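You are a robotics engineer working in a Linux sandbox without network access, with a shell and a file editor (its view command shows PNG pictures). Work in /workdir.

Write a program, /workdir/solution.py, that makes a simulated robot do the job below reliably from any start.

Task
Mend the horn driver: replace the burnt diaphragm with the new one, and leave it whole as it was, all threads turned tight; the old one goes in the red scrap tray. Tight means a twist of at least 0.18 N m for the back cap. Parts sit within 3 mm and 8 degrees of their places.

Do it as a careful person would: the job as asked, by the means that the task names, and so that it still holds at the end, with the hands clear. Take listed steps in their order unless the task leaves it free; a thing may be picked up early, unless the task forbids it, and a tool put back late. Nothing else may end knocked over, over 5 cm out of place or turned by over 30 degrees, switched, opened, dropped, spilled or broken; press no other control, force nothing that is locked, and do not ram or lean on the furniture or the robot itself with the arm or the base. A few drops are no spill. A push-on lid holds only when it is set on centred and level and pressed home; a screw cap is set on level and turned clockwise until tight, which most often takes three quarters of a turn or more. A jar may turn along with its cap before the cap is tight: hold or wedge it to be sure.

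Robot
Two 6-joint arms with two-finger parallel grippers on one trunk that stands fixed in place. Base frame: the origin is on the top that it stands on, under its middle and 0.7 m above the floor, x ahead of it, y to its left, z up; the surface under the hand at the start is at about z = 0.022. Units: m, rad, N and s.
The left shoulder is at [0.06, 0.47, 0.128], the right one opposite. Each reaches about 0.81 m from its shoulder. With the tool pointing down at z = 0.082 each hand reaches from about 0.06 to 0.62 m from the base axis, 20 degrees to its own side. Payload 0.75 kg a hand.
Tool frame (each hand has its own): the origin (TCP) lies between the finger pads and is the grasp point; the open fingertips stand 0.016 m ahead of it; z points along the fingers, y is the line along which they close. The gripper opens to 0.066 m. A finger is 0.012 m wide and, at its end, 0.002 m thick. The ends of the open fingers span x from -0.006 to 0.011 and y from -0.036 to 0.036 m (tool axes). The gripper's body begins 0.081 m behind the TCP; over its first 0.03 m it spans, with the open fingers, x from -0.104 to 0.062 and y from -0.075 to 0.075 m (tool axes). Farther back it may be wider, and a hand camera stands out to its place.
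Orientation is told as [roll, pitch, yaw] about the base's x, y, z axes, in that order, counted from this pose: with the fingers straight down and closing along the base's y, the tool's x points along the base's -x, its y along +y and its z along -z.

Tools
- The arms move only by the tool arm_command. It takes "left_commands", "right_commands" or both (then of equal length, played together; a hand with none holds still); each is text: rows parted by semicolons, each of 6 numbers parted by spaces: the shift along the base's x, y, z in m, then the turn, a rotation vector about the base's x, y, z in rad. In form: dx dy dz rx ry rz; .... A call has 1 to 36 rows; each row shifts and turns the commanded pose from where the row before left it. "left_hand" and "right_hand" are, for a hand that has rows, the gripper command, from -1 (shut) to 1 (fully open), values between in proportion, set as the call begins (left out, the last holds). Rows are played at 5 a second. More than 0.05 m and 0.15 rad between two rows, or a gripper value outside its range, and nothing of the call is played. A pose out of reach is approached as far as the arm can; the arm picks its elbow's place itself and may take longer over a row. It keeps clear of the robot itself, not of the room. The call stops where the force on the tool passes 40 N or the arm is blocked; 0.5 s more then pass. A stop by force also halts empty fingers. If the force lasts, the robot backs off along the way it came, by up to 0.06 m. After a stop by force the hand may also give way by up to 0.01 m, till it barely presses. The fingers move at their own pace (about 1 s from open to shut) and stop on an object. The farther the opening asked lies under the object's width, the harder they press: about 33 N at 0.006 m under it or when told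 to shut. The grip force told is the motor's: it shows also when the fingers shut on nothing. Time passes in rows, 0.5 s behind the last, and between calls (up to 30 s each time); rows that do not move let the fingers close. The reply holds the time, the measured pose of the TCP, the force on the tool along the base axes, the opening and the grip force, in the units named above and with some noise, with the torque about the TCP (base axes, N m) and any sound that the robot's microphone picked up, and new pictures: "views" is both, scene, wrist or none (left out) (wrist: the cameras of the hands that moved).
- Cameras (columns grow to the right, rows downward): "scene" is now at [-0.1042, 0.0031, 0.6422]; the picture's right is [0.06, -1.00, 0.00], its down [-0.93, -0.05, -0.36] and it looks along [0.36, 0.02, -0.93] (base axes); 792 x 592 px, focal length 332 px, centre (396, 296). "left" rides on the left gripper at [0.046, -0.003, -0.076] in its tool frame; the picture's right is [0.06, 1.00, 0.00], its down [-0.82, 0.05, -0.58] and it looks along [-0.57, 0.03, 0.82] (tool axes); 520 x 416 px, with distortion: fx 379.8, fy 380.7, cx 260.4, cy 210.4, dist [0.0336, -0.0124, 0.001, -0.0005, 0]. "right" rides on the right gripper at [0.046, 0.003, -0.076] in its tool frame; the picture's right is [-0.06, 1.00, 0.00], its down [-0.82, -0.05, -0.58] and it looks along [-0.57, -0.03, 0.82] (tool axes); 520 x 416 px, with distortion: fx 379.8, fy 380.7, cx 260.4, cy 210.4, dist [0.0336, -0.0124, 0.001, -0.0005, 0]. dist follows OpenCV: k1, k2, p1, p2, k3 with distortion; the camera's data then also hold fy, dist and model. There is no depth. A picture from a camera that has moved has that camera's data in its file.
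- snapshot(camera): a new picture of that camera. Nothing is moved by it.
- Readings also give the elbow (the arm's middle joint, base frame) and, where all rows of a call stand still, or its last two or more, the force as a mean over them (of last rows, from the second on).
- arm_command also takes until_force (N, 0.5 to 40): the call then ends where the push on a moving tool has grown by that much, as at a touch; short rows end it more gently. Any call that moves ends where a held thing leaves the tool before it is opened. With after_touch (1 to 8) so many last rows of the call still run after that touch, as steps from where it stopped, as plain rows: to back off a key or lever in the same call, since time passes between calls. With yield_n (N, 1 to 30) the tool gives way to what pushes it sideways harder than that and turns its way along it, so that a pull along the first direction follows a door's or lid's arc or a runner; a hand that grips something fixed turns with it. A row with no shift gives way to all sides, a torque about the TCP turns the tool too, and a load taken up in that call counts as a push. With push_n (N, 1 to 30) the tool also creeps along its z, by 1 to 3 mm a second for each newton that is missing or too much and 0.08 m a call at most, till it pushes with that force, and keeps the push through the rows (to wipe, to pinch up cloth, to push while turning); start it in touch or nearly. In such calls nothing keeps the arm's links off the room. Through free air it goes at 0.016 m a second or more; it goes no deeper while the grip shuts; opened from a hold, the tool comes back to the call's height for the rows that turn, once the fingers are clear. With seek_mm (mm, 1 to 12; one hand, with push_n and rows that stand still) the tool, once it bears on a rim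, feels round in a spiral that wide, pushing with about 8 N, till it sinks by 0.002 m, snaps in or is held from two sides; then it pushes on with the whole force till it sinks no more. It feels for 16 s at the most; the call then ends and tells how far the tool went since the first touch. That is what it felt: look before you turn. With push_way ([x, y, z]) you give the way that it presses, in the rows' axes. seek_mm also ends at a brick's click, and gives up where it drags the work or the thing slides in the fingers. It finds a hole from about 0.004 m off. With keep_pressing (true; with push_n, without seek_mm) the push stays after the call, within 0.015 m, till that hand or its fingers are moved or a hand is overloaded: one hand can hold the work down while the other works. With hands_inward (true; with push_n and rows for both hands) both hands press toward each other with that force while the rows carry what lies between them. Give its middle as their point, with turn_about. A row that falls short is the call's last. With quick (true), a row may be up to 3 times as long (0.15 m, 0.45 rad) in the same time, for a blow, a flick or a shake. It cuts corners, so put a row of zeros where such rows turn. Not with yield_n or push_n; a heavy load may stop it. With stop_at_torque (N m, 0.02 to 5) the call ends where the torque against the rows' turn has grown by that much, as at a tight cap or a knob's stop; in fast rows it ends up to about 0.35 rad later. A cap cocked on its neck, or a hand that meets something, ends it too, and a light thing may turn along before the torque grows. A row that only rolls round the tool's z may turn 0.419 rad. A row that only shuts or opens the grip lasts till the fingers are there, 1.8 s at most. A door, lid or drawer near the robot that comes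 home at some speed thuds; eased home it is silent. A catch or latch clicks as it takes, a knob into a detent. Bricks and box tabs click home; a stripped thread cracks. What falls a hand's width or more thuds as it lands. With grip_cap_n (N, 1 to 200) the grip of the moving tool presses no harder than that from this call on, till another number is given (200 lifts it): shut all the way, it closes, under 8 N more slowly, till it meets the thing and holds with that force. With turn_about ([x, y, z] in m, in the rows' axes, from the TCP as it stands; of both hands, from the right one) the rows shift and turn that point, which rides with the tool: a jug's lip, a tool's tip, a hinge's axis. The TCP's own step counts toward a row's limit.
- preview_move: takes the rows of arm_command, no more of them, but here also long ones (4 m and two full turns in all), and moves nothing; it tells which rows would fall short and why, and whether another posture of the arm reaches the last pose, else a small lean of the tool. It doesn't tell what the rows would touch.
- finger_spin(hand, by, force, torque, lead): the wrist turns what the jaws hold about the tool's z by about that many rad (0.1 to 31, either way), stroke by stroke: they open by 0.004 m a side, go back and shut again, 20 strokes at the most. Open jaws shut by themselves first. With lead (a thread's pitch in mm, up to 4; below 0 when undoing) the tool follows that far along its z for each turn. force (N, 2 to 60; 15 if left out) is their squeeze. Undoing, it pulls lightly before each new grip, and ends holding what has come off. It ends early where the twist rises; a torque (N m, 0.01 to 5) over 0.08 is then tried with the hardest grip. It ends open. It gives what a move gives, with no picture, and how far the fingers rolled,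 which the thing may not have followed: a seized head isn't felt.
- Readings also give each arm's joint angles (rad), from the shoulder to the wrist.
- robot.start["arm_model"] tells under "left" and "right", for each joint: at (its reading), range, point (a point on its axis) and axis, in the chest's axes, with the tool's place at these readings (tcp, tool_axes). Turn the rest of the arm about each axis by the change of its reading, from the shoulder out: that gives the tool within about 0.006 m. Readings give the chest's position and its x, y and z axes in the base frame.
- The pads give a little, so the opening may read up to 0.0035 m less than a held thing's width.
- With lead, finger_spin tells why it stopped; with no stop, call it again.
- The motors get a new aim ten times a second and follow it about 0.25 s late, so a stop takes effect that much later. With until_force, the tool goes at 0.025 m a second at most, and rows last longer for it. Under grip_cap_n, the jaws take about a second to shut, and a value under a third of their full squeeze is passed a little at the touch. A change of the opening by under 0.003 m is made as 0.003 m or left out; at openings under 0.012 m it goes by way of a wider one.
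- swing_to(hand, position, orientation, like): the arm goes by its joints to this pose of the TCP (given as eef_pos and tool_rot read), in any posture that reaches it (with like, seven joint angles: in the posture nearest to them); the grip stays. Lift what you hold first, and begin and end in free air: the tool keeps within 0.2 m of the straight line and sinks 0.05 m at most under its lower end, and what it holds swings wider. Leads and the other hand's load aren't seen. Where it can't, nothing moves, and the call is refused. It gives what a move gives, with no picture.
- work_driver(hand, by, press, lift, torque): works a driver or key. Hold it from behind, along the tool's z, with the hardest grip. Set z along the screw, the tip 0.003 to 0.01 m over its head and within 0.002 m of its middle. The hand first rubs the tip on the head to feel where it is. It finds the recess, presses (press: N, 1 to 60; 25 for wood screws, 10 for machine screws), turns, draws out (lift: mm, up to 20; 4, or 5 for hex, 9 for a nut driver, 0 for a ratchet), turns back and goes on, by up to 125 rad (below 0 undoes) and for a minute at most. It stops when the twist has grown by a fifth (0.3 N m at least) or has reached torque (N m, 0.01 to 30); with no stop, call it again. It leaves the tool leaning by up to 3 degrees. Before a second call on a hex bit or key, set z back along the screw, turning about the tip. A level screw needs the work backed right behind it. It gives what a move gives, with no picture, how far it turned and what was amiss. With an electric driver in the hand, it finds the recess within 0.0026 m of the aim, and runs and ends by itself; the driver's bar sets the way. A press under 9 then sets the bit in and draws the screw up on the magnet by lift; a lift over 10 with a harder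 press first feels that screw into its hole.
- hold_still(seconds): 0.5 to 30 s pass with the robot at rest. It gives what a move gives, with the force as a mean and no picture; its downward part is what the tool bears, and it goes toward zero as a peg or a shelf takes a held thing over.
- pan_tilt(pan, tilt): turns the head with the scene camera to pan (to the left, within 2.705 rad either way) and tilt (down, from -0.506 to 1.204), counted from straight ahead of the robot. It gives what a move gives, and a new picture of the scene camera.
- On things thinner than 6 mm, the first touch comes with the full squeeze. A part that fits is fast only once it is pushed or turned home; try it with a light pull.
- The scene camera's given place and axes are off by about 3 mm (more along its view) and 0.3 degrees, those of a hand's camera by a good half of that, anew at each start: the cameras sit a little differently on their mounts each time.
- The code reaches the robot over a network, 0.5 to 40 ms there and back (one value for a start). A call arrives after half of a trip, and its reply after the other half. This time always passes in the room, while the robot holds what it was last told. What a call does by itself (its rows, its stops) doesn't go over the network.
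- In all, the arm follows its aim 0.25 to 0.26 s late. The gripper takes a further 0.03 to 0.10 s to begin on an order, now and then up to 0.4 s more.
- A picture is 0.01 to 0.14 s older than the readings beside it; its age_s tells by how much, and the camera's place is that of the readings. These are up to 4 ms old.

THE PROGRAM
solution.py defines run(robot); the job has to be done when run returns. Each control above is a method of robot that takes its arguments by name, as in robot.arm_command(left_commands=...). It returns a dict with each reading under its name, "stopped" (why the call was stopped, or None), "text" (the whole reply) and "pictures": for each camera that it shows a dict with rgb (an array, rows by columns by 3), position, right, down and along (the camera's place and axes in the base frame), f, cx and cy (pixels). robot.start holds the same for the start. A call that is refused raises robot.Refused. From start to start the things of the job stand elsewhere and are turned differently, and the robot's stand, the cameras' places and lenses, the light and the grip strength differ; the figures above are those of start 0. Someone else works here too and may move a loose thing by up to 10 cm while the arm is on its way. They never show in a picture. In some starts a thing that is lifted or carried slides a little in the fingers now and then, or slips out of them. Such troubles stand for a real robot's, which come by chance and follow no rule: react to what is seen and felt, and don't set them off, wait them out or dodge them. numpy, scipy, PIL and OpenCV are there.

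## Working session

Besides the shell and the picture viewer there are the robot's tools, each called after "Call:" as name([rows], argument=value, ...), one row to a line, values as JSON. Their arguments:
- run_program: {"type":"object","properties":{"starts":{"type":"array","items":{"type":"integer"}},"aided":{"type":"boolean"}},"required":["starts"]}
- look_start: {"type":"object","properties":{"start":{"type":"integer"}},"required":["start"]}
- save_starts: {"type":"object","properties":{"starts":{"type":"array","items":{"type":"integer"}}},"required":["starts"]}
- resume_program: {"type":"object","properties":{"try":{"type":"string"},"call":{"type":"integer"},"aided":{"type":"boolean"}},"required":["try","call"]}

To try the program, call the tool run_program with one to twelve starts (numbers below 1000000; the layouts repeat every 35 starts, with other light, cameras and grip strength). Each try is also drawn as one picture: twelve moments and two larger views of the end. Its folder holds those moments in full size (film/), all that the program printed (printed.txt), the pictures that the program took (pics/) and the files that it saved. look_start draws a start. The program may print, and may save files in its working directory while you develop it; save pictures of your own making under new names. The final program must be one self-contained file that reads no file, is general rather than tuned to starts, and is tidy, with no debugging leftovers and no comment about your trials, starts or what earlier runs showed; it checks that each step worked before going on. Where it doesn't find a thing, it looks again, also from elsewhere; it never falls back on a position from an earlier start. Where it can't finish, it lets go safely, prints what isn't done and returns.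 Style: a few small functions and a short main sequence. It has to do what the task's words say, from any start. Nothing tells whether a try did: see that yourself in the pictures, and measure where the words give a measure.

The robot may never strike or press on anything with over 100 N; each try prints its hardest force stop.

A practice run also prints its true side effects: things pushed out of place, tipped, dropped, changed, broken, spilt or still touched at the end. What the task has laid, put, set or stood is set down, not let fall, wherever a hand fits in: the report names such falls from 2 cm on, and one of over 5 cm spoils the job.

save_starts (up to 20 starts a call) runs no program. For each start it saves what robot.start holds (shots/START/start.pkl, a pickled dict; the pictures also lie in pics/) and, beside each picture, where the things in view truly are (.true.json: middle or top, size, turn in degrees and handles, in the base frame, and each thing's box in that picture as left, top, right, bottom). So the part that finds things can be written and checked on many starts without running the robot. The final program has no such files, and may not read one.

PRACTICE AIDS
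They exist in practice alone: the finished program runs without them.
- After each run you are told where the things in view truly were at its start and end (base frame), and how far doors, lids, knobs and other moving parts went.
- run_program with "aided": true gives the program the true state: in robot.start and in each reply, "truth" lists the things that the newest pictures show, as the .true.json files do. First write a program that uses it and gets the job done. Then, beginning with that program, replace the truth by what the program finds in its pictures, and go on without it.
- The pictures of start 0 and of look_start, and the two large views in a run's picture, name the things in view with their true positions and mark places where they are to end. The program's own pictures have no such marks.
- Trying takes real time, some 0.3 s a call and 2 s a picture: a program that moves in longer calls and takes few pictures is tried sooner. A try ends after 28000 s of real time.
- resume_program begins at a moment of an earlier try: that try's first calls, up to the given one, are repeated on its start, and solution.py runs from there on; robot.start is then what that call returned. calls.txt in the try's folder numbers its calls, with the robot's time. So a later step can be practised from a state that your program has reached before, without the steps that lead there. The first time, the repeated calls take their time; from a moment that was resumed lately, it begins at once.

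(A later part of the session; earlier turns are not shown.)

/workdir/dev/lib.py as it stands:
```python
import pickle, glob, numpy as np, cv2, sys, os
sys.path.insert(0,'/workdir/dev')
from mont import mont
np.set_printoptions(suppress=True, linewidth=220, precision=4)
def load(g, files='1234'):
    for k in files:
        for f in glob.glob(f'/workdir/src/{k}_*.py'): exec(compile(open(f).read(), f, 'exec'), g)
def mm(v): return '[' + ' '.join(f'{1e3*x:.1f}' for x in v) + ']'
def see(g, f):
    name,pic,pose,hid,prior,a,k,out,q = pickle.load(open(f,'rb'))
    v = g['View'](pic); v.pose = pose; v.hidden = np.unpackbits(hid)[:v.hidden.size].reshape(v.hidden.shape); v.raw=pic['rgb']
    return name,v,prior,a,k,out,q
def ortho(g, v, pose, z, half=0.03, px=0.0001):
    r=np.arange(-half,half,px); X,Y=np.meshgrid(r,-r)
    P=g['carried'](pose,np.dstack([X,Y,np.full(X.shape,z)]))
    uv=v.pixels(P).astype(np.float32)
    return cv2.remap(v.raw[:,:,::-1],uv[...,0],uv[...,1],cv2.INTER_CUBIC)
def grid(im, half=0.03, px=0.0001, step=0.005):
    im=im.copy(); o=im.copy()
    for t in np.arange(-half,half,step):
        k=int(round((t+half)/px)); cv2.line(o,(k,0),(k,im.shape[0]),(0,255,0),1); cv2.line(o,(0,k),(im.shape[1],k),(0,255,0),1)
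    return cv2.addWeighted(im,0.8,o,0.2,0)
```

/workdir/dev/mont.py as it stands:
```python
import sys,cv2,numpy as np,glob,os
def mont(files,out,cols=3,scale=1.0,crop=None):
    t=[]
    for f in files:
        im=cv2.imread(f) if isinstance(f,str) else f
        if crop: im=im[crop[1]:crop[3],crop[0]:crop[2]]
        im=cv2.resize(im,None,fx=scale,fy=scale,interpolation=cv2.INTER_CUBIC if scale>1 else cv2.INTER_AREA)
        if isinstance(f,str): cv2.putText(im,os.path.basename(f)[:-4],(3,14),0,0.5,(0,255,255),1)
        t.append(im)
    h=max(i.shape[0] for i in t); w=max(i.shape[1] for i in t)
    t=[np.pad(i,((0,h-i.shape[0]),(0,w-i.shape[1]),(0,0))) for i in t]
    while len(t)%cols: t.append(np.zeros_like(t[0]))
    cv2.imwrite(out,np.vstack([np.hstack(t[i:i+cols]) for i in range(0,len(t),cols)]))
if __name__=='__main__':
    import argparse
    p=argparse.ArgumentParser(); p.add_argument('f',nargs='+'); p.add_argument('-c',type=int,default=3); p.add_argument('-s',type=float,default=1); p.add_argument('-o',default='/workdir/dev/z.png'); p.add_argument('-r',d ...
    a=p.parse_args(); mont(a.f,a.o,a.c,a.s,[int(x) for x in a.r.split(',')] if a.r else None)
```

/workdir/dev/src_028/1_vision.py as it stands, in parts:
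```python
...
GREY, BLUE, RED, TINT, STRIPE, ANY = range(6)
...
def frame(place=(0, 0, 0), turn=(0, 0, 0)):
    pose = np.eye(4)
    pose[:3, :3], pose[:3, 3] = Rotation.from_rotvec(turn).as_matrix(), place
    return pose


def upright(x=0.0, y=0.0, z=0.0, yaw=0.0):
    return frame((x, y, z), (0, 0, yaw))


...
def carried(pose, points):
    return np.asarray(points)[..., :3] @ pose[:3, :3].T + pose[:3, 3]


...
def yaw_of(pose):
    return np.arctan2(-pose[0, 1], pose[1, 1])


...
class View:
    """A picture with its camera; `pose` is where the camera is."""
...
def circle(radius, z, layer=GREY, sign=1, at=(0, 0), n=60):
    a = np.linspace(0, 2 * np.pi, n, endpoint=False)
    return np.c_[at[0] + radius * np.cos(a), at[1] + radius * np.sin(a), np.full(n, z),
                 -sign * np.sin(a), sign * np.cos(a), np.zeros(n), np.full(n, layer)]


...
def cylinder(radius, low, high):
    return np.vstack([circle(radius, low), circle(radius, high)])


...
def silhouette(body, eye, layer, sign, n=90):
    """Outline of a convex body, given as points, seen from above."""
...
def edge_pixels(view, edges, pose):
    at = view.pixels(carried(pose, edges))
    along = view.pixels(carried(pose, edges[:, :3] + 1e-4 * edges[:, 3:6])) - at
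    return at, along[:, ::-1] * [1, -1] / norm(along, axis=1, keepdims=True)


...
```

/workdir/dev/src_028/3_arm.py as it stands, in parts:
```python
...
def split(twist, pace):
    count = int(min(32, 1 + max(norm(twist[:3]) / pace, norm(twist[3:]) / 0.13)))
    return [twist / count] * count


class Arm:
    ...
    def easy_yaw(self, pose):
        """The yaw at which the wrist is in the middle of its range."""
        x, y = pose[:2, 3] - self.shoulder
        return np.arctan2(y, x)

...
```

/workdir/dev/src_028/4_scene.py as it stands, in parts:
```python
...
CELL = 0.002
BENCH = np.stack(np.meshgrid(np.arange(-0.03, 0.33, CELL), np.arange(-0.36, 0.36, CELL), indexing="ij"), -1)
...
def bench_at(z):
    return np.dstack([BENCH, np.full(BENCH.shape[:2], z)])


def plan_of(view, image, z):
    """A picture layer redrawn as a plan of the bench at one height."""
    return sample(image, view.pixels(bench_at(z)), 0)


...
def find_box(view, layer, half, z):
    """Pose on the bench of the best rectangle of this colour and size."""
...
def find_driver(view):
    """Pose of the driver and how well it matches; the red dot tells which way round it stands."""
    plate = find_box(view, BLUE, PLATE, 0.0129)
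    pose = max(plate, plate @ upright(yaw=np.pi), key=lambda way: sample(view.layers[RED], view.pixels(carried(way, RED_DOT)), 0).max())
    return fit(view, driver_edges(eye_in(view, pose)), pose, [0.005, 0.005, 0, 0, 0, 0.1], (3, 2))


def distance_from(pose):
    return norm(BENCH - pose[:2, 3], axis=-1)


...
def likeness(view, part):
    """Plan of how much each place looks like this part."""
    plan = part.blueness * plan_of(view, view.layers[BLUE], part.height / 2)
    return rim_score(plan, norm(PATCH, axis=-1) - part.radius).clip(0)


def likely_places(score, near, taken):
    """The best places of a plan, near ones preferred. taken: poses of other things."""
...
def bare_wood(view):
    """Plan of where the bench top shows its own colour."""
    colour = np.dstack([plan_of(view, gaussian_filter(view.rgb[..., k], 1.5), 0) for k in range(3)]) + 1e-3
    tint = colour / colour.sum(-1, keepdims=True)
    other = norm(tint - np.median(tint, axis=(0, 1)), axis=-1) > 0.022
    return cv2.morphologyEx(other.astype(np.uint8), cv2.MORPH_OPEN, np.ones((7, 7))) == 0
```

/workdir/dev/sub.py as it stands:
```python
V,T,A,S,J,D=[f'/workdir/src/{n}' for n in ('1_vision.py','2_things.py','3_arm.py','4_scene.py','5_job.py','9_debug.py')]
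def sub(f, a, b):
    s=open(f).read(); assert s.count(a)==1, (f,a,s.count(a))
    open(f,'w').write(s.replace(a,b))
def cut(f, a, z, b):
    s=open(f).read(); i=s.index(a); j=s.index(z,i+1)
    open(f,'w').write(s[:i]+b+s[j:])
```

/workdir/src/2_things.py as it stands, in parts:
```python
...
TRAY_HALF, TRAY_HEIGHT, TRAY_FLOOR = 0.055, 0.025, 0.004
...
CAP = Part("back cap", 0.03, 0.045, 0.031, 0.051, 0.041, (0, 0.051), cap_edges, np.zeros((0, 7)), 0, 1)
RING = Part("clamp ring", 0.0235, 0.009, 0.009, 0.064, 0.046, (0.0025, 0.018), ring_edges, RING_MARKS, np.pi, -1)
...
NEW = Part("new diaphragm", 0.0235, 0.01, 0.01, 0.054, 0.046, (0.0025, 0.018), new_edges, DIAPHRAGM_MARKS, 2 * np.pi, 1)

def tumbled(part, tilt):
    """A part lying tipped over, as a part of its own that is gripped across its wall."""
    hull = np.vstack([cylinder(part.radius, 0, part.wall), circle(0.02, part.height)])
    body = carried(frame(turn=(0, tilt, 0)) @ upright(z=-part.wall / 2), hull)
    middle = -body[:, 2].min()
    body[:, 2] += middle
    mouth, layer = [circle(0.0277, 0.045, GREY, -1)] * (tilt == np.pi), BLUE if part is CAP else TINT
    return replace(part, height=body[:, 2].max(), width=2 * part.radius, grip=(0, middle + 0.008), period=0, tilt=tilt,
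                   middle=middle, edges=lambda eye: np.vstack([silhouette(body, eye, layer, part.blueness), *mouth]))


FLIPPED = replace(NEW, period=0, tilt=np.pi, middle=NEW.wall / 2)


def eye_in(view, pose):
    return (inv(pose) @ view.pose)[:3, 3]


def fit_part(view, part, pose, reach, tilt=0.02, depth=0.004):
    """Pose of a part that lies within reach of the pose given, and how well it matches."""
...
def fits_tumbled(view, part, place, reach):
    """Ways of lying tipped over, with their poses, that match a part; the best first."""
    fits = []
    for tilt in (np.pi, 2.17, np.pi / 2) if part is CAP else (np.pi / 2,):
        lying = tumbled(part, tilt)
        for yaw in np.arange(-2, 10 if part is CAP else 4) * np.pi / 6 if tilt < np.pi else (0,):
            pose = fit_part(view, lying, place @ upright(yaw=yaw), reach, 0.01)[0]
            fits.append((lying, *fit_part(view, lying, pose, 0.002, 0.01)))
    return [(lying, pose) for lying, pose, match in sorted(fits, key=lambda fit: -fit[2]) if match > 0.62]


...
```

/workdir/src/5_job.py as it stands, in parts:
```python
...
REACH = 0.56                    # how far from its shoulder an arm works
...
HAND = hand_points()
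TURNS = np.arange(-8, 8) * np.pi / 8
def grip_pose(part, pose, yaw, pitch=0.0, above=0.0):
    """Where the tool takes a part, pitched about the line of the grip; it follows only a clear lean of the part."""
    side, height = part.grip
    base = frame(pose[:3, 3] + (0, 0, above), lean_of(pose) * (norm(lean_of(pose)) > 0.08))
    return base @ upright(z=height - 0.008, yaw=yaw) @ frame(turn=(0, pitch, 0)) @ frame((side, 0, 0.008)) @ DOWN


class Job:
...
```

```bash
cd /workdir; ls shots | tr '\n' ' '; echo; ls runs/*/scene*.pkl | awk -F/ '{print $2}' | uniq | tr '\n' ' '; ls dev; cat dev/test_drop.py dev/keys.py | head -80
```

```text
0 1 10 11 12 13 14 15 16 17 18 19 2 20 21 22 23 24 25 26 27 28 29 3 30 31 32 33 34 4 5 6 7 8 9 
016_start0 016_start1 016_start10 016_start11 016_start2 016_start4 016_start5 016_start6 016_start7 016_start9 017_start12 017_start13 017_start14 017_start15 017_start16 017_start17 017_start18 017_start19 017_start20 017_start4 017_start6 017_start7 018_start13 018_start15 018_start21 018_start22 018_start23 018_start24 018_start6 018_start7 019_start1 019_start2 019_start3 019_start8 020_start1 020_start17 020_start2 021_start25 021_start26 021_start27 021_start29 022_start28 022_start29 022_start30 022_start31 022_start32 022_start33 022_start34 022_start40 022_start41 022_start43 022_start54 022_start60 023_start29 023_start30 024_start30 025_start28 025_start29 025_start31 026_start28 026_start29 026_start33 027_start28 027_start29 027_start33 028_start19 028_start30 028_start32 028_start34 028_start6 028_start8 base0.py
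build.sh
c1.py
drop.sh
e1.py
e2.py
e3.py
e4.py
e5.py
ev.sh
exp1.py
exp2.py
exp3.py
f.sh
f1.py
g1.py
g2.py
geo.py
h1.py
j1.py
j2.py
j3.py
keys.py
lib.py
m0.png
m1.png
m1.py
m2.png
margins.py
mont.py
mounts.pkl
plot.py
q1.py
q10.py
q2.py
q3.py
q4.py
q5.py
q6.py
q7.py
q8.py
q9.py
replay.py
s1.py
s2.py
s3.py
s4.py
show.sh
src_016
src_017
src_018
src_021
src_028
sub.py
t1.py
t2.py
t3.py
test_drop.py
test_flip.py
test_tumble.py
u1.py
u2.py
u3.py
u4.py
u5.py
u6.py
vis.py
z.png
z2.png

# ================================================================ practice only: stage drops to exercise the recovery
def _which(robot):
    k = np.r_[robot.start['left_eef_pos'], robot.start['right_eef_pos']]
    return min(_KEYS, key=lambda s: norm(k - _KEYS[s]))
_D = dict(job=None, armed=None, rng=None, seed=SEED, p=PROB)
_ji = Job.__init__
def _ji2(self, robot):
    _ji(self, robot); _D['job'] = self; s = _which(robot); _D['rng'] = np.random.default_rng([s, _D['seed']]); log('START', s)
Job.__init__ = _ji2
_att = Job.attempt
def _att2(self, step, part):
    r = _D['rng']; _D['armed'] = dict(late=r.random() < 0.25, frac=r.uniform(0.0, 1.0), seen=False) if r.random() < _D['p'].get(part.name[:3], 0) else None
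    return _att(self, step, part)
Job.attempt = _att2
_send = Arm.send
def _send2(self, rows, opening=None, **o):
    a, job = _D['armed'], _D['job']
    if a and job.part is not None and opening is None:
        long = norm(np.sum(rows, 0)[:2]) > 0.04
        if (long and not a['late']) or (a['seen'] and abs(np.sum(rows, 0)[2]) > 0.015):
            _D['armed'] = None
            k = int(a['frac'] ** 1.5 * len(rows))
            if k: _send(self, rows[:k])
            log('!! STAGED DROP', job.part.name, ps(job.in_hand()))
            _send(self, [STILL] * 5, OPEN); _send(self, [STILL] * 5, GRIP)
            raise Trouble('staged: the held thing left the tool')
        a['seen'] |= long
    return _send(self, rows, opening, **o)
Arm.send = _send2
_KEYS={0: [0.349, 0.045, 0.225, 0.322, -0.319, 0.266], 1: [0.287, 0.034, 0.264, 0.29, -0.302, 0.339], 2: [0.396, 0.47, 0.204, 0.315, -0.275, 0.338], 3: [0.288, 0.015, 0.225, 0.291, -0.301, 0.315], 4: [0.288, 0.023, 0.259, 0.312, -0.341, 0.253], 5: [0.395, 0.47, 0.204, 0.289, -0.302, 0.315], 6: [0.285, 0.046, 0.259, 0.403, -0.363, 0.262], 7: [0.286, 0.037, 0.271, 0.294, -0.298, 0.333], 8: [0.322, 0.144, 0.226, 0.304, -0.18, 0.291], 9: [0.288, 0.004, 0.224, 0.33, -0.373, 0.254], 10: [0.334, 0.111, 0.248, 0.327, -0.132, 0.257], 11: [0.287, 0.022, 0.225, 0.391, -0.423, 0.263], 12: [0.287, 0.022, 0.224, 0.31, -0.281, 0.335], 13: [0.396, 0.47, 0.25, 0.37, -0.299, 0.256], 14: [0.328, 0.129, 0.266, 0.336, -0.108, 0.225], 15: [0.351, 0.033, 0.225, 0.343, -0.302, 0.29], 16: [0.288, 0.001, 0.224, 0.319, -0.359, 0.261], 17: [0.363, 0.205, 0.226, 0.337, -0.105, 0.226], 18: [0.351, 0.034, 0.225, 0.274, -0.224, 0.33], 19: [0.395, 0.47, 0.203, 0.288, -0.304, 0.35], 20: [0.283, 0.056, 0.273, 0.353, -0.302, 0.227], 21: [0.288, -0.004, 0.222, 0.407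, -0.38, 0.257], 22: [0.288, 0.017, 0.225, 0.283, -0.308, 0.308], 23: [0.352, 0.033, 0.227, 0.308, -0.283, 0.292], 24: [0.347, 0.06, 0.225, 0.291, -0.2, 0.304], 25: [0.349, 0.046, 0.225, 0.335, -0.362, 0.309], 26: [0.288, 0.018, 0.225, 0.329, -0.351, 0.26], 27: [0.287, 0.031, 0.257, 0.336, -0.369, 0.257], 28: [0.288, 0.014, 0.225, 0.388, -0.285, 0.227], 29: [0.322, 0.146, 0.266, 0.317, -0.154, 0.226], 30: [0.289, 0.003, 0.225, 0.351, -0.286, 0.227], 31: [0.396, 0.47, 0.262, 0.337, -0.377, 0.266], 32: [0.287, 0.02, 0.225, 0.302, -0.289, 0.285], 33: [0.396, 0.47, 0.274, 0.387, -0.365, 0.28], 34: [0.396, 0.471, 0.221, 0.419, -0.413, 0.227]}
```

```bash
cd /workdir; cat > dev/w1.py <<'E'
from lib import *
load(globals(),'12345')
def log(*a): pass
class R:
    def __init__(s,n): s.start=pickle.load(open(f'/workdir/shots/{n}/start.pkl','rb'))
def job_of(n):
    f=sorted(glob.glob(f'/workdir/runs/*_start{n}/scene*.pkl'), key=lambda f:(-int(f.split('/')[3][:3]), f))[0]
    job=Job(R(n)); v=View(pickle.load(open(f,'rb'))); job.first_view=job.overview=v
    job.driver=find_driver(v)[0]; job.parts_tray=find_box(v,GREY,0.085,0.013); job.tray=find_box(v,RED,TRAY_HALF,TRAY_HEIGHT)
    job.lying[NEW.name]=next(likely_places(likeness(v,NEW),job.parts_tray,[job.driver]))
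    return job
if __name__=='__main__':
    ims=[]
    for n in (6,8,19,30,32,34,1,2):
        job=job_of(n); v=job.first_view
        col=np.dstack([plan_of(v,v.rgb[...,k],0) for k in (2,1,0)]).clip(0,2)/2
        im=(255*col**.7).astype(np.uint8); b=bare_wood(v); im[~b]=im[~b]*0.6+np.array([100,0,100])
        ims.append(cv2.resize(np.ascontiguousarray(im[::-1,::-1]),None,fx=2,fy=2))
    cv2.imwrite('/workdir/dev/z.png',np.vstack([np.hstack(ims[i:i+2]) for i in range(0,8,2)]))
E
cd dev; python w1.py
```

```text
(no output)
```

View /workdir/dev/z.png

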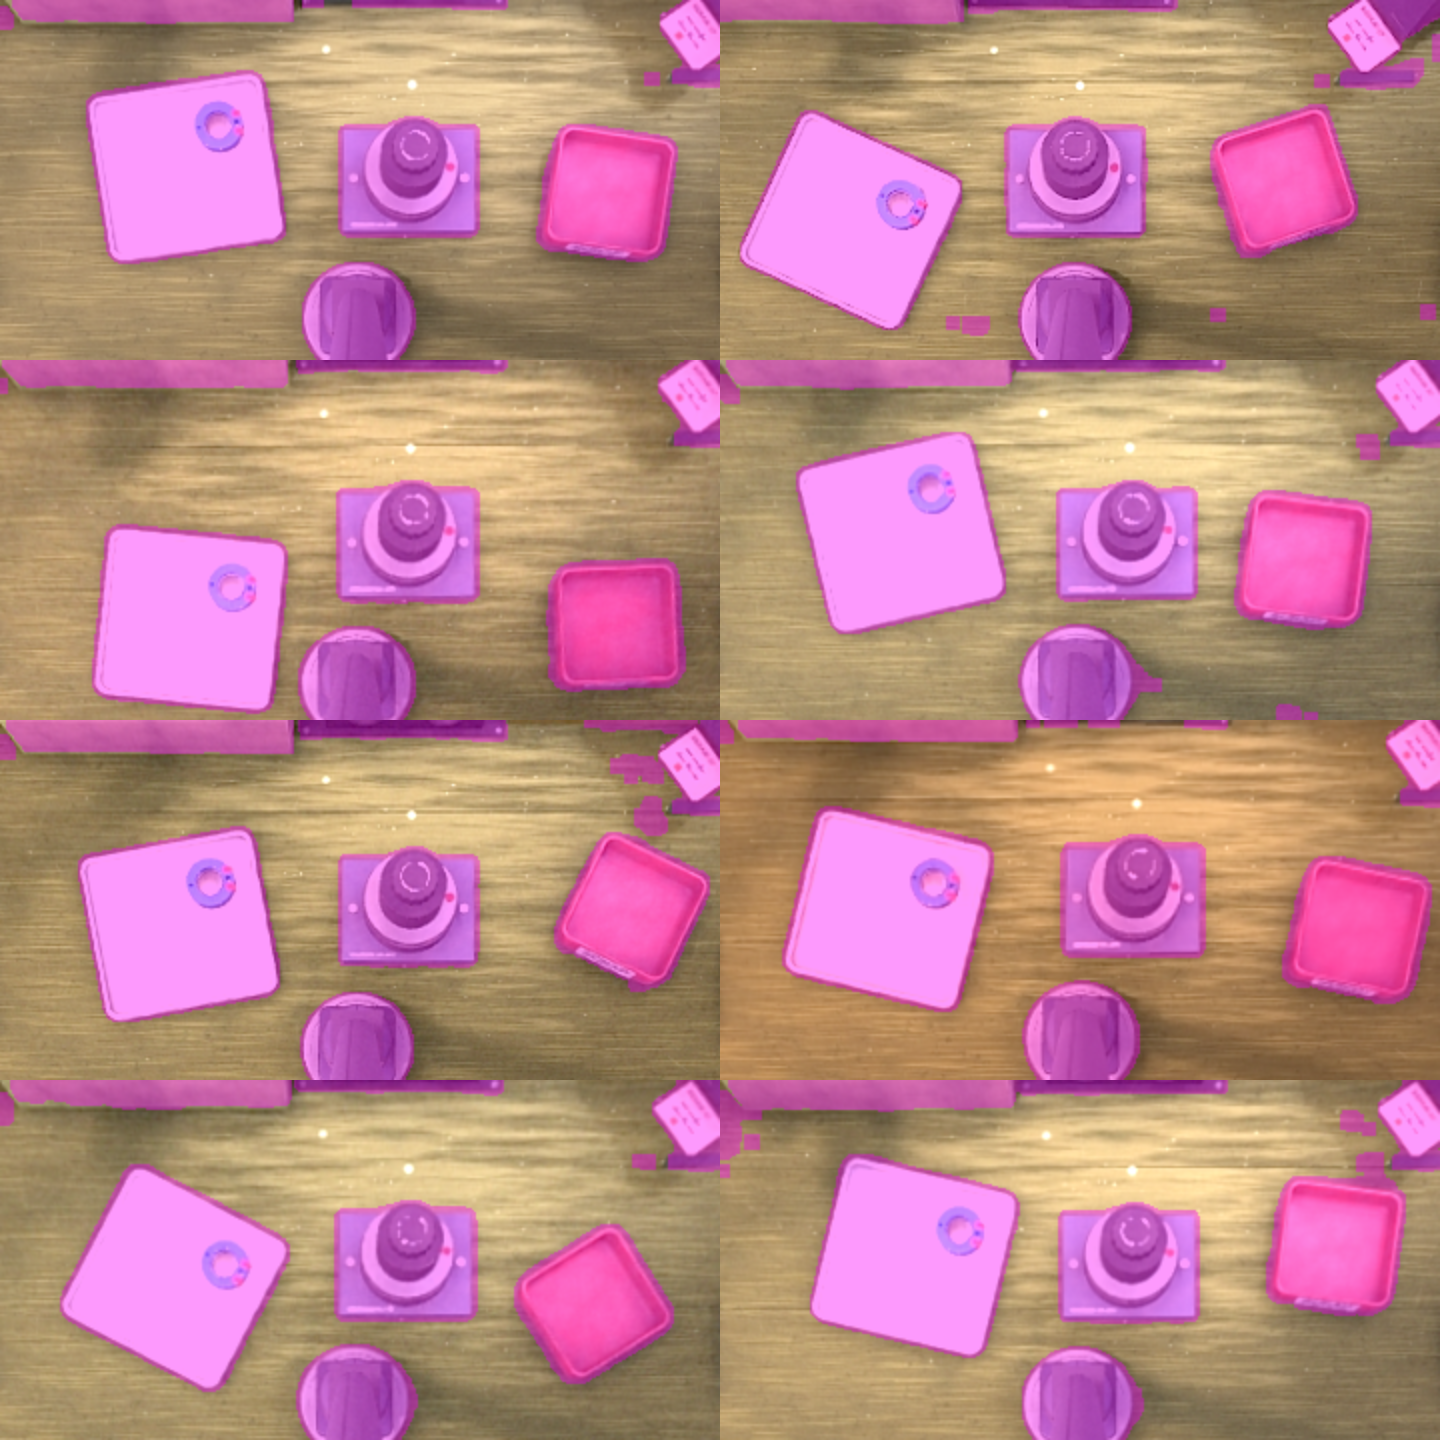

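```bash
cd /workdir; cat > dev/w2.py <<'E'
from w1 import *
import time
def spots(self,n=14):
    bare = distance_transform_edt(np.pad(bare_wood(self.first_view), 1))[1:-1, 1:-1] * CELL
    room = np.min([bare, self.room(bench_at(0), self.part), self.room(bench_at(0.08), self.part) - 0.03], axis=0)
    room[norm(BENCH - self.arm.shoulder, axis=-1) > REACH - 0.015] = -1
    wish = frame(self.driver[:3, 3] + (0.1, 0.03 if self.part is CAP else 0.08 * self.arm.outward, 0))
    score=np.minimum(room, 0.04) - 0.1 * distance_from(wish); out=[]
    for k in range(n):
        i=score.argmax(); s=bench_at(0).reshape(-1,3)[i]
        if k and room.ravel()[i]<0.034: break
        out.append(s); score[distance_from(frame(s))<0.035]=-1
    return out
def best(self,part,up,n):
    arm=self.arm
    def goal(spot,tilt,yaw):
        roll_back = 0.025 * tilt * (tilt < 1)
        middle = frame(spot) @ upright(yaw=yaw) @ frame((roll_back, 0, mids[tilt]), (0, tilt - part.tilt, 0))
        return middle @ upright(z=-part.middle) @ inv(self.held)
    tilts = (0.3, 0.55) if up is CAP else (0.55, 0.9)
    mids={t:tumbled(up,t).middle for t in (*tilts,np.pi/2,part.tilt)}
    def merit(way):
        g=goal(*way)
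        return self.merit(part,g)-0.01*way[1]+(carried(g, HAND[HAND[:, 2] < -0.02])[:, 2].min() > 0.01)
    ways=[(s,t,y) for s in spots(self,n) for t in (*tilts,np.pi/2,part.tilt) for y in arm.easy_yaw(frame(s))+TURNS[abs(np.sin(TURNS))>0.5]]
    w=max(ways,key=merit); return f'{w[1]:.2f}@{w[0][0]:.2f},{w[0][1]:+.2f} r{1e3*(merit(w)+0.01*w[1]-2):.0f}'
for n in (6,8,19,30,32,34,1,2):
  job=job_of(n); dy=job.driver[1,3]
  for side in 'right','left':
    job.arm=getattr(job,side)
    for name,part,up,pitch,others in (('capside',tumbled(CAP,np.pi/2),CAP,0,0),('capside+ring',tumbled(CAP,np.pi/2),CAP,0,1),('cap2.17',tumbled(CAP,2.17),CAP,0,0),('capflip',tumbled(CAP,np.pi),CAP,.6,0),('newflip',FLIPPED,NEW,.3,2),('newside',tumbled(NEW,np.pi/2),NEW,0,2)):
        job.part=part; job.lying={}
        if others: job.lying[RING.name]=upright(0.23,dy-0.08,0)
        if others==2: job.lying[CAP.name]=upright(0.232,dy+0.055,0)
        res=[]
        for k in (1,14):
          r=[]
          for turn in ((0,np.pi) if part.tilt<3 else (0,)):
            pose=upright(0.2,0,0)
            job.held=inv(grip_pose(part,pose,turn,pitch))@pose
            r.append(best(job,part,up,k))
          res.append(' '.join(r))
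        print(n,side,name,' | '.join(res))
E
cd dev; time python w2.py
```

```text
6 right capside 0.55@0.23,-0.14 r6 1.57@0.23,-0.14 r8 | 0.55@0.23,-0.14 r6 1.57@0.23,-0.14 r8
6 right capside+ring 0.55@0.23,+0.04 r1 1.57@0.23,+0.04 r8 | 0.55@0.23,+0.04 r1 1.57@0.23,+0.04 r8
6 right cap2.17 1.57@0.23,-0.14 r8 1.57@0.23,-0.14 r8 | 1.57@0.23,-0.14 r8 1.57@0.23,-0.14 r8
6 right capflip 1.57@0.23,-0.14 r-0 | 1.57@0.23,-0.14 r-0
6 right newflip 3.14@0.03,-0.13 r8 | 3.14@0.03,-0.13 r8
6 right newside 0.90@0.03,-0.13 r8 0.90@0.03,-0.13 r8 | 0.90@0.03,-0.13 r8 0.90@0.03,-0.13 r8
6 left capside 0.55@0.23,+0.04 r1 1.57@0.23,+0.04 r8 | 0.55@0.23,+0.04 r1 1.57@0.23,+0.04 r8
6 left capside+ring 0.55@0.23,+0.04 r1 1.57@0.23,+0.04 r8 | 0.55@0.23,+0.04 r1 1.57@0.23,+0.04 r8
6 left cap2.17 1.57@0.23,+0.04 r8 1.57@0.23,+0.04 r8 | 1.57@0.23,+0.04 r8 1.57@0.23,+0.04 r8
6 left capflip 1.57@0.23,+0.04 r6 | 1.57@0.23,+0.04 r6
6 left newflip 3.14@0.16,+0.05 r2 | 3.14@0.04,+0.11 r8
6 left newside 1.57@0.16,+0.05 r7 1.57@0.16,+0.05 r7 | 0.90@0.04,+0.11 r7 0.90@0.04,+0.11 r8
8 right capside 0.55@0.23,-0.09 r2 1.57@0.23,-0.09 r8 | 0.55@0.23,-0.09 r2 1.57@0.23,-0.09 r8
8 right capside+ring 1.57@0.24,+0.04 r8 1.57@0.24,+0.04 r8 | 0.55@0.07,-0.09 r2 1.57@0.24,+0.04 r8
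8 right cap2.17 1.57@0.23,-0.09 r8 1.57@0.23,-0.09 r8 | 1.57@0.23,-0.09 r8 1.57@0.23,-0.09 r8
8 right capflip 1.57@0.23,-0.09 r3 | 1.57@0.23,-0.09 r3
8 right newflip 3.14@0.07,-0.09 r8 | 3.14@0.07,-0.09 r8
8 right newside 0.90@0.07,-0.09 r5 0.90@0.07,-0.09 r4 | 0.90@0.07,-0.09 r5 0.90@0.07,-0.09 r4
8 left capside 0.55@0.23,+0.09 r5 1.57@0.23,+0.09 r8 | 0.55@0.23,+0.09 r5 1.57@0.23,+0.09 r8
8 left capside+ring 0.55@0.23,+0.09 r5 1.57@0.23,+0.09 r8 | 0.55@0.23,+0.09 r5 1.57@0.23,+0.09 r8
8 left cap2.17 1.57@0.23,+0.09 r8 1.57@0.23,+0.09 r8 | 1.57@0.23,+0.09 r8 1.57@0.23,+0.09 r8
8 left capflip 1.57@0.23,+0.09 r5 | 1.57@0.23,+0.13 r8
8 left newflip 3.14@0.23,+0.16 r8 | 3.14@0.23,+0.16 r8
8 left newside 0.90@0.23,+0.16 r8 0.90@0.23,+0.16 r8 | 0.90@0.23,+0.16 r8 0.90@0.23,+0.16 r8
19 right capside 0.55@0.23,-0.14 r8 1.57@0.23,-0.14 r8 | 0.55@0.23,-0.14 r8 1.57@0.23,-0.14 r8
19 right capside+ring 0.55@0.23,-0.23 r8 1.57@0.23,-0.23 r8 | 0.55@0.23,-0.23 r8 1.57@0.23,-0.23 r8
19 right cap2.17 1.57@0.23,-0.14 r8 1.57@0.23,-0.14 r8 | 1.57@0.23,-0.14 r8 1.57@0.23,-0.14 r8
19 right capflip 1.57@0.23,-0.14 r8 | 1.57@0.23,-0.17 r8
19 right newflip 3.14@0.23,-0.23 r8 | 3.14@0.23,-0.23 r8
19 right newside 0.90@0.23,-0.23 r8 0.90@0.23,-0.23 r3 | 0.90@0.23,-0.23 r8 0.90@0.19,-0.22 r8
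19 left capside 0.55@0.23,+0.04 r8 1.57@0.23,+0.04 r8 | 0.55@0.23,+0.04 r8 1.57@0.23,+0.04 r8
19 left capside+ring 0.55@0.23,+0.04 r8 1.57@0.23,+0.04 r8 | 0.55@0.23,+0.04 r8 1.57@0.23,+0.04 r8
19 left cap2.17 1.57@0.23,+0.04 r8 1.57@0.23,+0.04 r8 | 1.57@0.23,+0.04 r8 1.57@0.23,+0.04 r8
19 left capflip 1.57@0.23,+0.04 r5 | 1.57@0.22,+0.11 r8
19 left newflip 3.14@0.23,+0.11 r8 | 3.14@0.23,+0.11 r8
19 left newside 0.90@0.23,+0.11 r8 0.90@0.23,+0.11 r8 | 0.90@0.23,+0.11 r8 0.90@0.23,+0.11 r8
30 right capside 0.55@0.23,-0.13 r2 1.57@0.23,-0.13 r8 | 0.55@0.23,-0.13 r2 1.57@0.23,-0.13 r8
30 right capside+ring 1.57@0.24,+0.00 r8 1.57@0.24,+0.00 r8 | 1.57@0.24,+0.00 r8 1.57@0.24,+0.00 r8
30 right cap2.17 1.57@0.23,-0.13 r8 1.57@0.23,-0.13 r4 | 1.57@0.23,-0.13 r8 1.57@0.23,-0.13 r4
30 right capflip 1.57@0.23,-0.13 r2 | 1.57@0.23,-0.13 r2
30 right newflip 3.14@0.24,-0.22 r8 | 3.14@0.24,-0.22 r8
30 right newside 0.90@0.24,-0.22 r7 0.90@0.24,-0.22 r8 | 0.90@0.01,-0.12 r8 0.90@0.24,-0.22 r8
30 left capside 0.55@0.23,+0.04 r1 1.57@0.23,+0.04 r8 | 0.55@0.23,+0.04 r1 1.57@0.23,+0.04 r8
30 left capside+ring 0.55@0.23,+0.04 r1 1.57@0.23,+0.04 r8 | 0.55@0.23,+0.04 r1 1.57@0.23,+0.04 r8
30 left cap2.17 1.57@0.23,+0.04 r8 1.57@0.23,+0.04 r8 | 1.57@0.23,+0.04 r8 1.57@0.23,+0.04 r8
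30 left capflip 1.57@0.23,+0.04 r5 | 1.57@0.23,+0.04 r5
30 left newflip 3.14@0.16,+0.05 r1 | 3.14@0.04,+0.11 r8
30 left newside 1.57@0.16,+0.05 r7 1.57@0.16,+0.05 r7 | 0.90@0.04,+0.11 r7 0.90@0.04,+0.11 r8
32 right capside 0.55@0.23,-0.13 r4 1.57@0.23,-0.13 r8 | 0.55@0.20,-0.16 r6 1.57@0.23,-0.13 r8
32 right capside+ring 1.57@0.23,+0.00 r8 1.57@0.23,+0.00 r8 | 1.57@0.23,+0.00 r8 1.57@0.23,+0.00 r8
32 right cap2.17 1.57@0.23,-0.13 r8 1.57@0.23,-0.13 r4 | 1.57@0.23,-0.13 r8 1.57@0.23,-0.17 r8
32 right capflip 1.57@0.23,-0.13 r5 | 1.57@0.23,-0.17 r6
32 right newflip 3.14@0.04,-0.17 r8 | 3.14@0.04,-0.17 r8
32 right newside 0.90@0.04,-0.17 r8 0.90@0.04,-0.17 r8 | 0.90@0.04,-0.17 r8 0.90@0.04,-0.17 r8
32 left capside 0.55@0.23,+0.03 r8 1.57@0.23,+0.03 r8 | 0.55@0.23,+0.03 r8 1.57@0.23,+0.03 r8
32 left capside+ring 0.55@0.23,+0.03 r8 1.57@0.23,+0.03 r8 | 0.55@0.23,+0.03 r8 1.57@0.23,+0.03 r8
32 left cap2.17 1.57@0.23,+0.03 r8 1.57@0.23,+0.03 r8 | 1.57@0.23,+0.03 r8 1.57@0.23,+0.03 r8
32 left capflip 1.57@0.23,+0.03 r6 | 1.57@0.23,+0.07 r7
32 left newflip 3.14@0.15,+0.06 r4 | 3.14@0.15,+0.06 r4
32 left newside 0.90@0.15,+0.06 r3 0.90@0.15,+0.06 r3 | 0.90@0.15,+0.06 r3 0.90@0.15,+0.06 r3
34 right capside 0.55@0.23,-0.18 r8 1.57@0.23,-0.18 r8 | 0.55@0.23,-0.18 r8 1.57@0.23,-0.18 r8
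34 right capside+ring 0.55@0.24,-0.22 r6 1.57@0.24,-0.22 r8 | 0.55@0.23,+0.04 r7 1.57@0.24,-0.22 r8
34 right cap2.17 1.57@0.23,-0.18 r8 1.57@0.23,-0.18 r8 | 1.57@0.23,-0.18 r8 1.57@0.23,-0.18 r8
34 right capflip 1.57@0.23,-0.18 r8 | 1.57@0.23,-0.18 r8
34 right newflip 3.14@0.24,-0.22 r8 | 3.14@0.24,-0.22 r8
34 right newside 0.90@0.24,-0.22 r7 0.90@0.24,-0.22 r8 | 0.90@0.23,-0.29 r8 0.90@0.24,-0.22 r8
34 left capside 0.55@0.23,+0.04 r1 1.57@0.23,+0.04 r8 | 0.55@0.23,+0.04 r1 1.57@0.23,+0.04 r8
34 left capside+ring 0.55@0.23,+0.04 r1 1.57@0.23,+0.04 r8 | 0.55@0.23,+0.04 r1 1.57@0.23,+0.04 r8
34 left cap2.17 1.57@0.23,+0.04 r8 1.57@0.23,+0.04 r8 | 1.57@0.23,+0.04 r8 1.57@0.23,+0.04 r8
34 left capflip 1.57@0.23,+0.04 r7 | 1.57@0.23,+0.04 r7
34 left newflip 3.14@0.15,+0.06 r8 | 3.14@0.15,+0.06 r8
34 left newside 0.90@0.15,+0.06 r4 0.90@0.15,+0.06 r6 | 0.90@0.15,+0.06 r4 0.90@0.15,+0.06 r6
1 right capside 0.55@0.23,-0.13 r8 1.57@0.23,-0.13 r8 | 0.55@0.23,-0.13 r8 1.57@0.23,-0.13 r8
1 right capside+ring 0.55@0.24,-0.22 r5 1.57@0.24,-0.22 r8 | 0.55@0.24,-0.22 r5 1.57@0.24,-0.22 r8
1 right cap2.17 1.57@0.23,-0.13 r8 1.57@0.23,-0.13 r8 | 1.57@0.23,-0.13 r8 1.57@0.23,-0.13 r8
1 right capflip 1.57@0.23,-0.13 r6 | 1.57@0.23,-0.13 r6
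1 right newflip 3.14@0.24,-0.22 r8 | 3.14@0.24,-0.22 r8
1 right newside 0.90@0.24,-0.22 r8 0.90@0.24,-0.22 r8 | 0.90@0.24,-0.22 r8 0.90@0.24,-0.22 r8
1 left capside 0.55@0.23,+0.04 r1 1.57@0.23,+0.04 r8 | 0.55@0.23,+0.07 r5 1.57@0.23,+0.04 r8
1 left capside+ring 0.55@0.23,+0.04 r1 1.57@0.23,+0.04 r8 | 0.55@0.23,+0.07 r5 1.57@0.23,+0.04 r8
1 left cap2.17 1.57@0.23,+0.04 r8 1.57@0.23,+0.04 r8 | 1.57@0.23,+0.04 r8 1.57@0.23,+0.04 r8
1 left capflip 1.57@0.23,+0.04 r5 | 1.57@0.23,+0.07 r7
1 left newflip 3.14@0.23,+0.11 r8 | 3.14@0.23,+0.11 r8
1 left newside 0.90@0.23,+0.11 r8 0.90@0.23,+0.11 r8 | 0.90@0.23,+0.11 r8 0.90@0.23,+0.11 r8
2 right capside 0.55@0.23,-0.13 r7 1.57@0.23,-0.13 r8 | 0.55@0.23,-0.13 r7 1.57@0.23,-0.13 r8
2 right capside+ring 1.57@0.23,+0.00 r8 1.57@0.23,+0.00 r8 | 1.57@0.23,+0.00 r8 1.57@0.23,+0.00 r8
2 right cap2.17 1.57@0.23,-0.13 r8 1.57@0.23,-0.13 r8 | 1.57@0.23,-0.13 r8 1.57@0.23,-0.13 r8
2 right capflip 1.57@0.23,-0.13 r5 | 1.57@0.23,-0.13 r5
2 right newflip 3.14@0.04,-0.16 r8 | 3.14@0.04,-0.16 r8
2 right newside 0.90@0.04,-0.16 r8 0.90@0.04,-0.16 r8 | 0.90@0.04,-0.16 r8 0.90@0.04,-0.16 r8
2 left capside 0.55@0.23,+0.03 r7 1.57@0.23,+0.03 r8 | 0.55@0.23,+0.03 r7 1.57@0.23,+0.03 r8
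2 left capside+ring 0.55@0.23,+0.03 r7 1.57@0.23,+0.03 r8 | 0.55@0.23,+0.03 r7 1.57@0.23,+0.03 r8
2 left cap2.17 1.57@0.23,+0.03 r8 1.57@0.23,+0.03 r8 | 1.57@0.23,+0.03 r8 1.57@0.23,+0.03 r8
2 left capflip 1.57@0.23,+0.03 r5 | 1.57@0.23,+0.03 r5
2 left newflip 3.14@0.11,+0.05 r4 | 3.14@0.11,+0.05 r4
2 left newside 0.90@0.11,+0.05 r-0 0.90@0.11,+0.05 r0 | 0.90@0.11,+0.05 r-0 0.90@0.11,+0.05 r0
real	0m56.253s
user	0m55.403s
sys	0m0.478s
```

```bash
cd /workdir; cat > dev/e6.py <<'E'
from sub import *
cut(T,'def tumbled(part, tilt):','FLIPPED =','''def tumbled(part, tilt):
    """A part lying tipped over, as a part of its own that is gripped across its wall."""
    hull = np.vstack([cylinder(part.radius, 0, part.wall), circle(0.02, part.height)])
    pose = frame(turn=(0, tilt, 0)) @ upright(z=-part.wall / 2)
    middle = -carried(pose, hull)[:, 2].min()
    pose = upright(z=middle) @ pose
    body, layer = carried(pose, hull), BLUE if part is CAP else TINT
    mouth = circle(0.0277, 0, n=60 * (tilt > 2.5))
    mouth[:, :3], mouth[:, 3:6] = carried(pose, mouth), mouth[:, 3:6] @ pose[:3, :3].T
    return replace(part, height=body[:, 2].max(), width=2 * part.radius, grip=(0, middle + 0.008), period=0, tilt=tilt,
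                   middle=middle, edges=lambda eye: np.vstack([silhouette(body, eye, layer, part.blueness), mouth]))


''')
sub(T,'(np.pi, 2.17, np.pi / 2) if','(np.pi, 2.7, 2.17, np.pi / 2) if')
E
cd dev; python e6.py; cat > w3.py <<'E'
from lib import *
load(globals(),'12')
ims=[]
for f in sys.argv[1:]:
    name,v,prior,a,k,out,q=see(globals(),f)
    place=upright(*out[:2,3],0.002)
    res=[]
    for tilt in (np.pi,2.7,2.17,np.pi/2):
        lying=tumbled(CAP,tilt); fs=[]
        for yaw in np.arange(-2,10)*np.pi/6 if tilt<np.pi else (0,):
            pose=fit_part(v,lying,place@upright(yaw=yaw),0.035,0.01)[0]; fs.append(fit_part(v,lying,pose,0.002,0.01))
        p,q=max(fs,key=lambda f:f[1]); res.append((q,lying,p)); print(f[-30:],round(tilt,2),round(q,2),mm(p[:3,3]),round(yaw_of(p),2))
    q,lying,p=max(res,key=lambda r:r[0]); im=np.ascontiguousarray((255*(v.raw[:,:,::-1]/255)**.6).astype(np.uint8))
    for u in np.round(edge_pixels(v,lying.edges(eye_in(v,p)),p)[0]).astype(int): cv2.circle(im,tuple(map(int,u)),1,(0,255,0),-1)
    ims.append(im)
while len(ims)%3: ims.append(0*im)
cv2.imwrite('/workdir/dev/z.png',np.vstack([np.hstack(ims[i:i+3]) for i in range(0,len(ims),3)]))
E
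d=../runs/028_start8; python w3.py $d/see096_bac.pkl $d/see151_bac.pkl $d/see201_bac.pkl $d/see210_bac.pkl $d/see216_bac.pkl $d/see260_bac.pkl
```

```text
runs/028_start8/see096_bac.pkl 3.14 0.67 [233.2 82.8 -3.3] 0.0
runs/028_start8/see096_bac.pkl 2.7 0.45 [230.4 77.4 4.6] -1.99
runs/028_start8/see096_bac.pkl 2.17 0.6 [227.0 74.9 -1.8] -2.23
runs/028_start8/see096_bac.pkl 1.57 0.47 [226.6 74.6 6.4] 0.89
runs/028_start8/see151_bac.pkl 3.14 0.23 [237.9 109.4 -4.8] -0.0
runs/028_start8/see151_bac.pkl 2.7 0.29 [242.1 104.3 -14.9] 1.7
runs/028_start8/see151_bac.pkl 2.17 0.39 [233.1 110.0 8.7] 0.43
runs/028_start8/see151_bac.pkl 1.57 0.89 [236.8 110.5 -0.7] -0.3
runs/028_start8/see201_bac.pkl 3.14 0.24 [218.2 52.2 -4.1] -0.0
runs/028_start8/see201_bac.pkl 2.7 0.67 [216.6 57.2 -1.3] 3.1
runs/028_start8/see201_bac.pkl 2.17 0.66 [220.4 47.4 4.2] -1.62
runs/028_start8/see201_bac.pkl 1.57 0.44 [220.6 46.8 10.6] 1.59
runs/028_start8/see210_bac.pkl 3.14 0.36 [223.6 50.8 11.6] -0.0
runs/028_start8/see210_bac.pkl 2.7 0.62 [219.5 54.3 -0.2] -3.11
runs/028_start8/see210_bac.pkl 2.17 0.43 [219.5 53.6 3.3] 1.54
runs/028_start8/see210_bac.pkl 1.57 0.43 [224.0 49.9 10.4] 2.09
runs/028_start8/see216_bac.pkl 3.14 0.22 [222.0 54.8 4.7] 0.0
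runs/028_start8/see216_bac.pkl 2.7 0.71 [219.8 54.8 -0.3] -3.13
runs/028_start8/see216_bac.pkl 2.17 0.48 [219.2 59.9 -7.5] 2.07
runs/028_start8/see216_bac.pkl 1.57 0.39 [224.0 57.6 1.7] 2.63
runs/028_start8/see260_bac.pkl 3.14 0.22 [219.9 56.8 -1.9] -0.0
runs/028_start8/see260_bac.pkl 2.7 0.71 [220.2 54.5 -0.4] 3.12
runs/028_start8/see260_bac.pkl 2.17 0.46 [220.7 57.2 -7.5] 0.48
runs/028_start8/see260_bac.pkl 1.57 0.48 [219.5 57.7 3.8] -1.24
```

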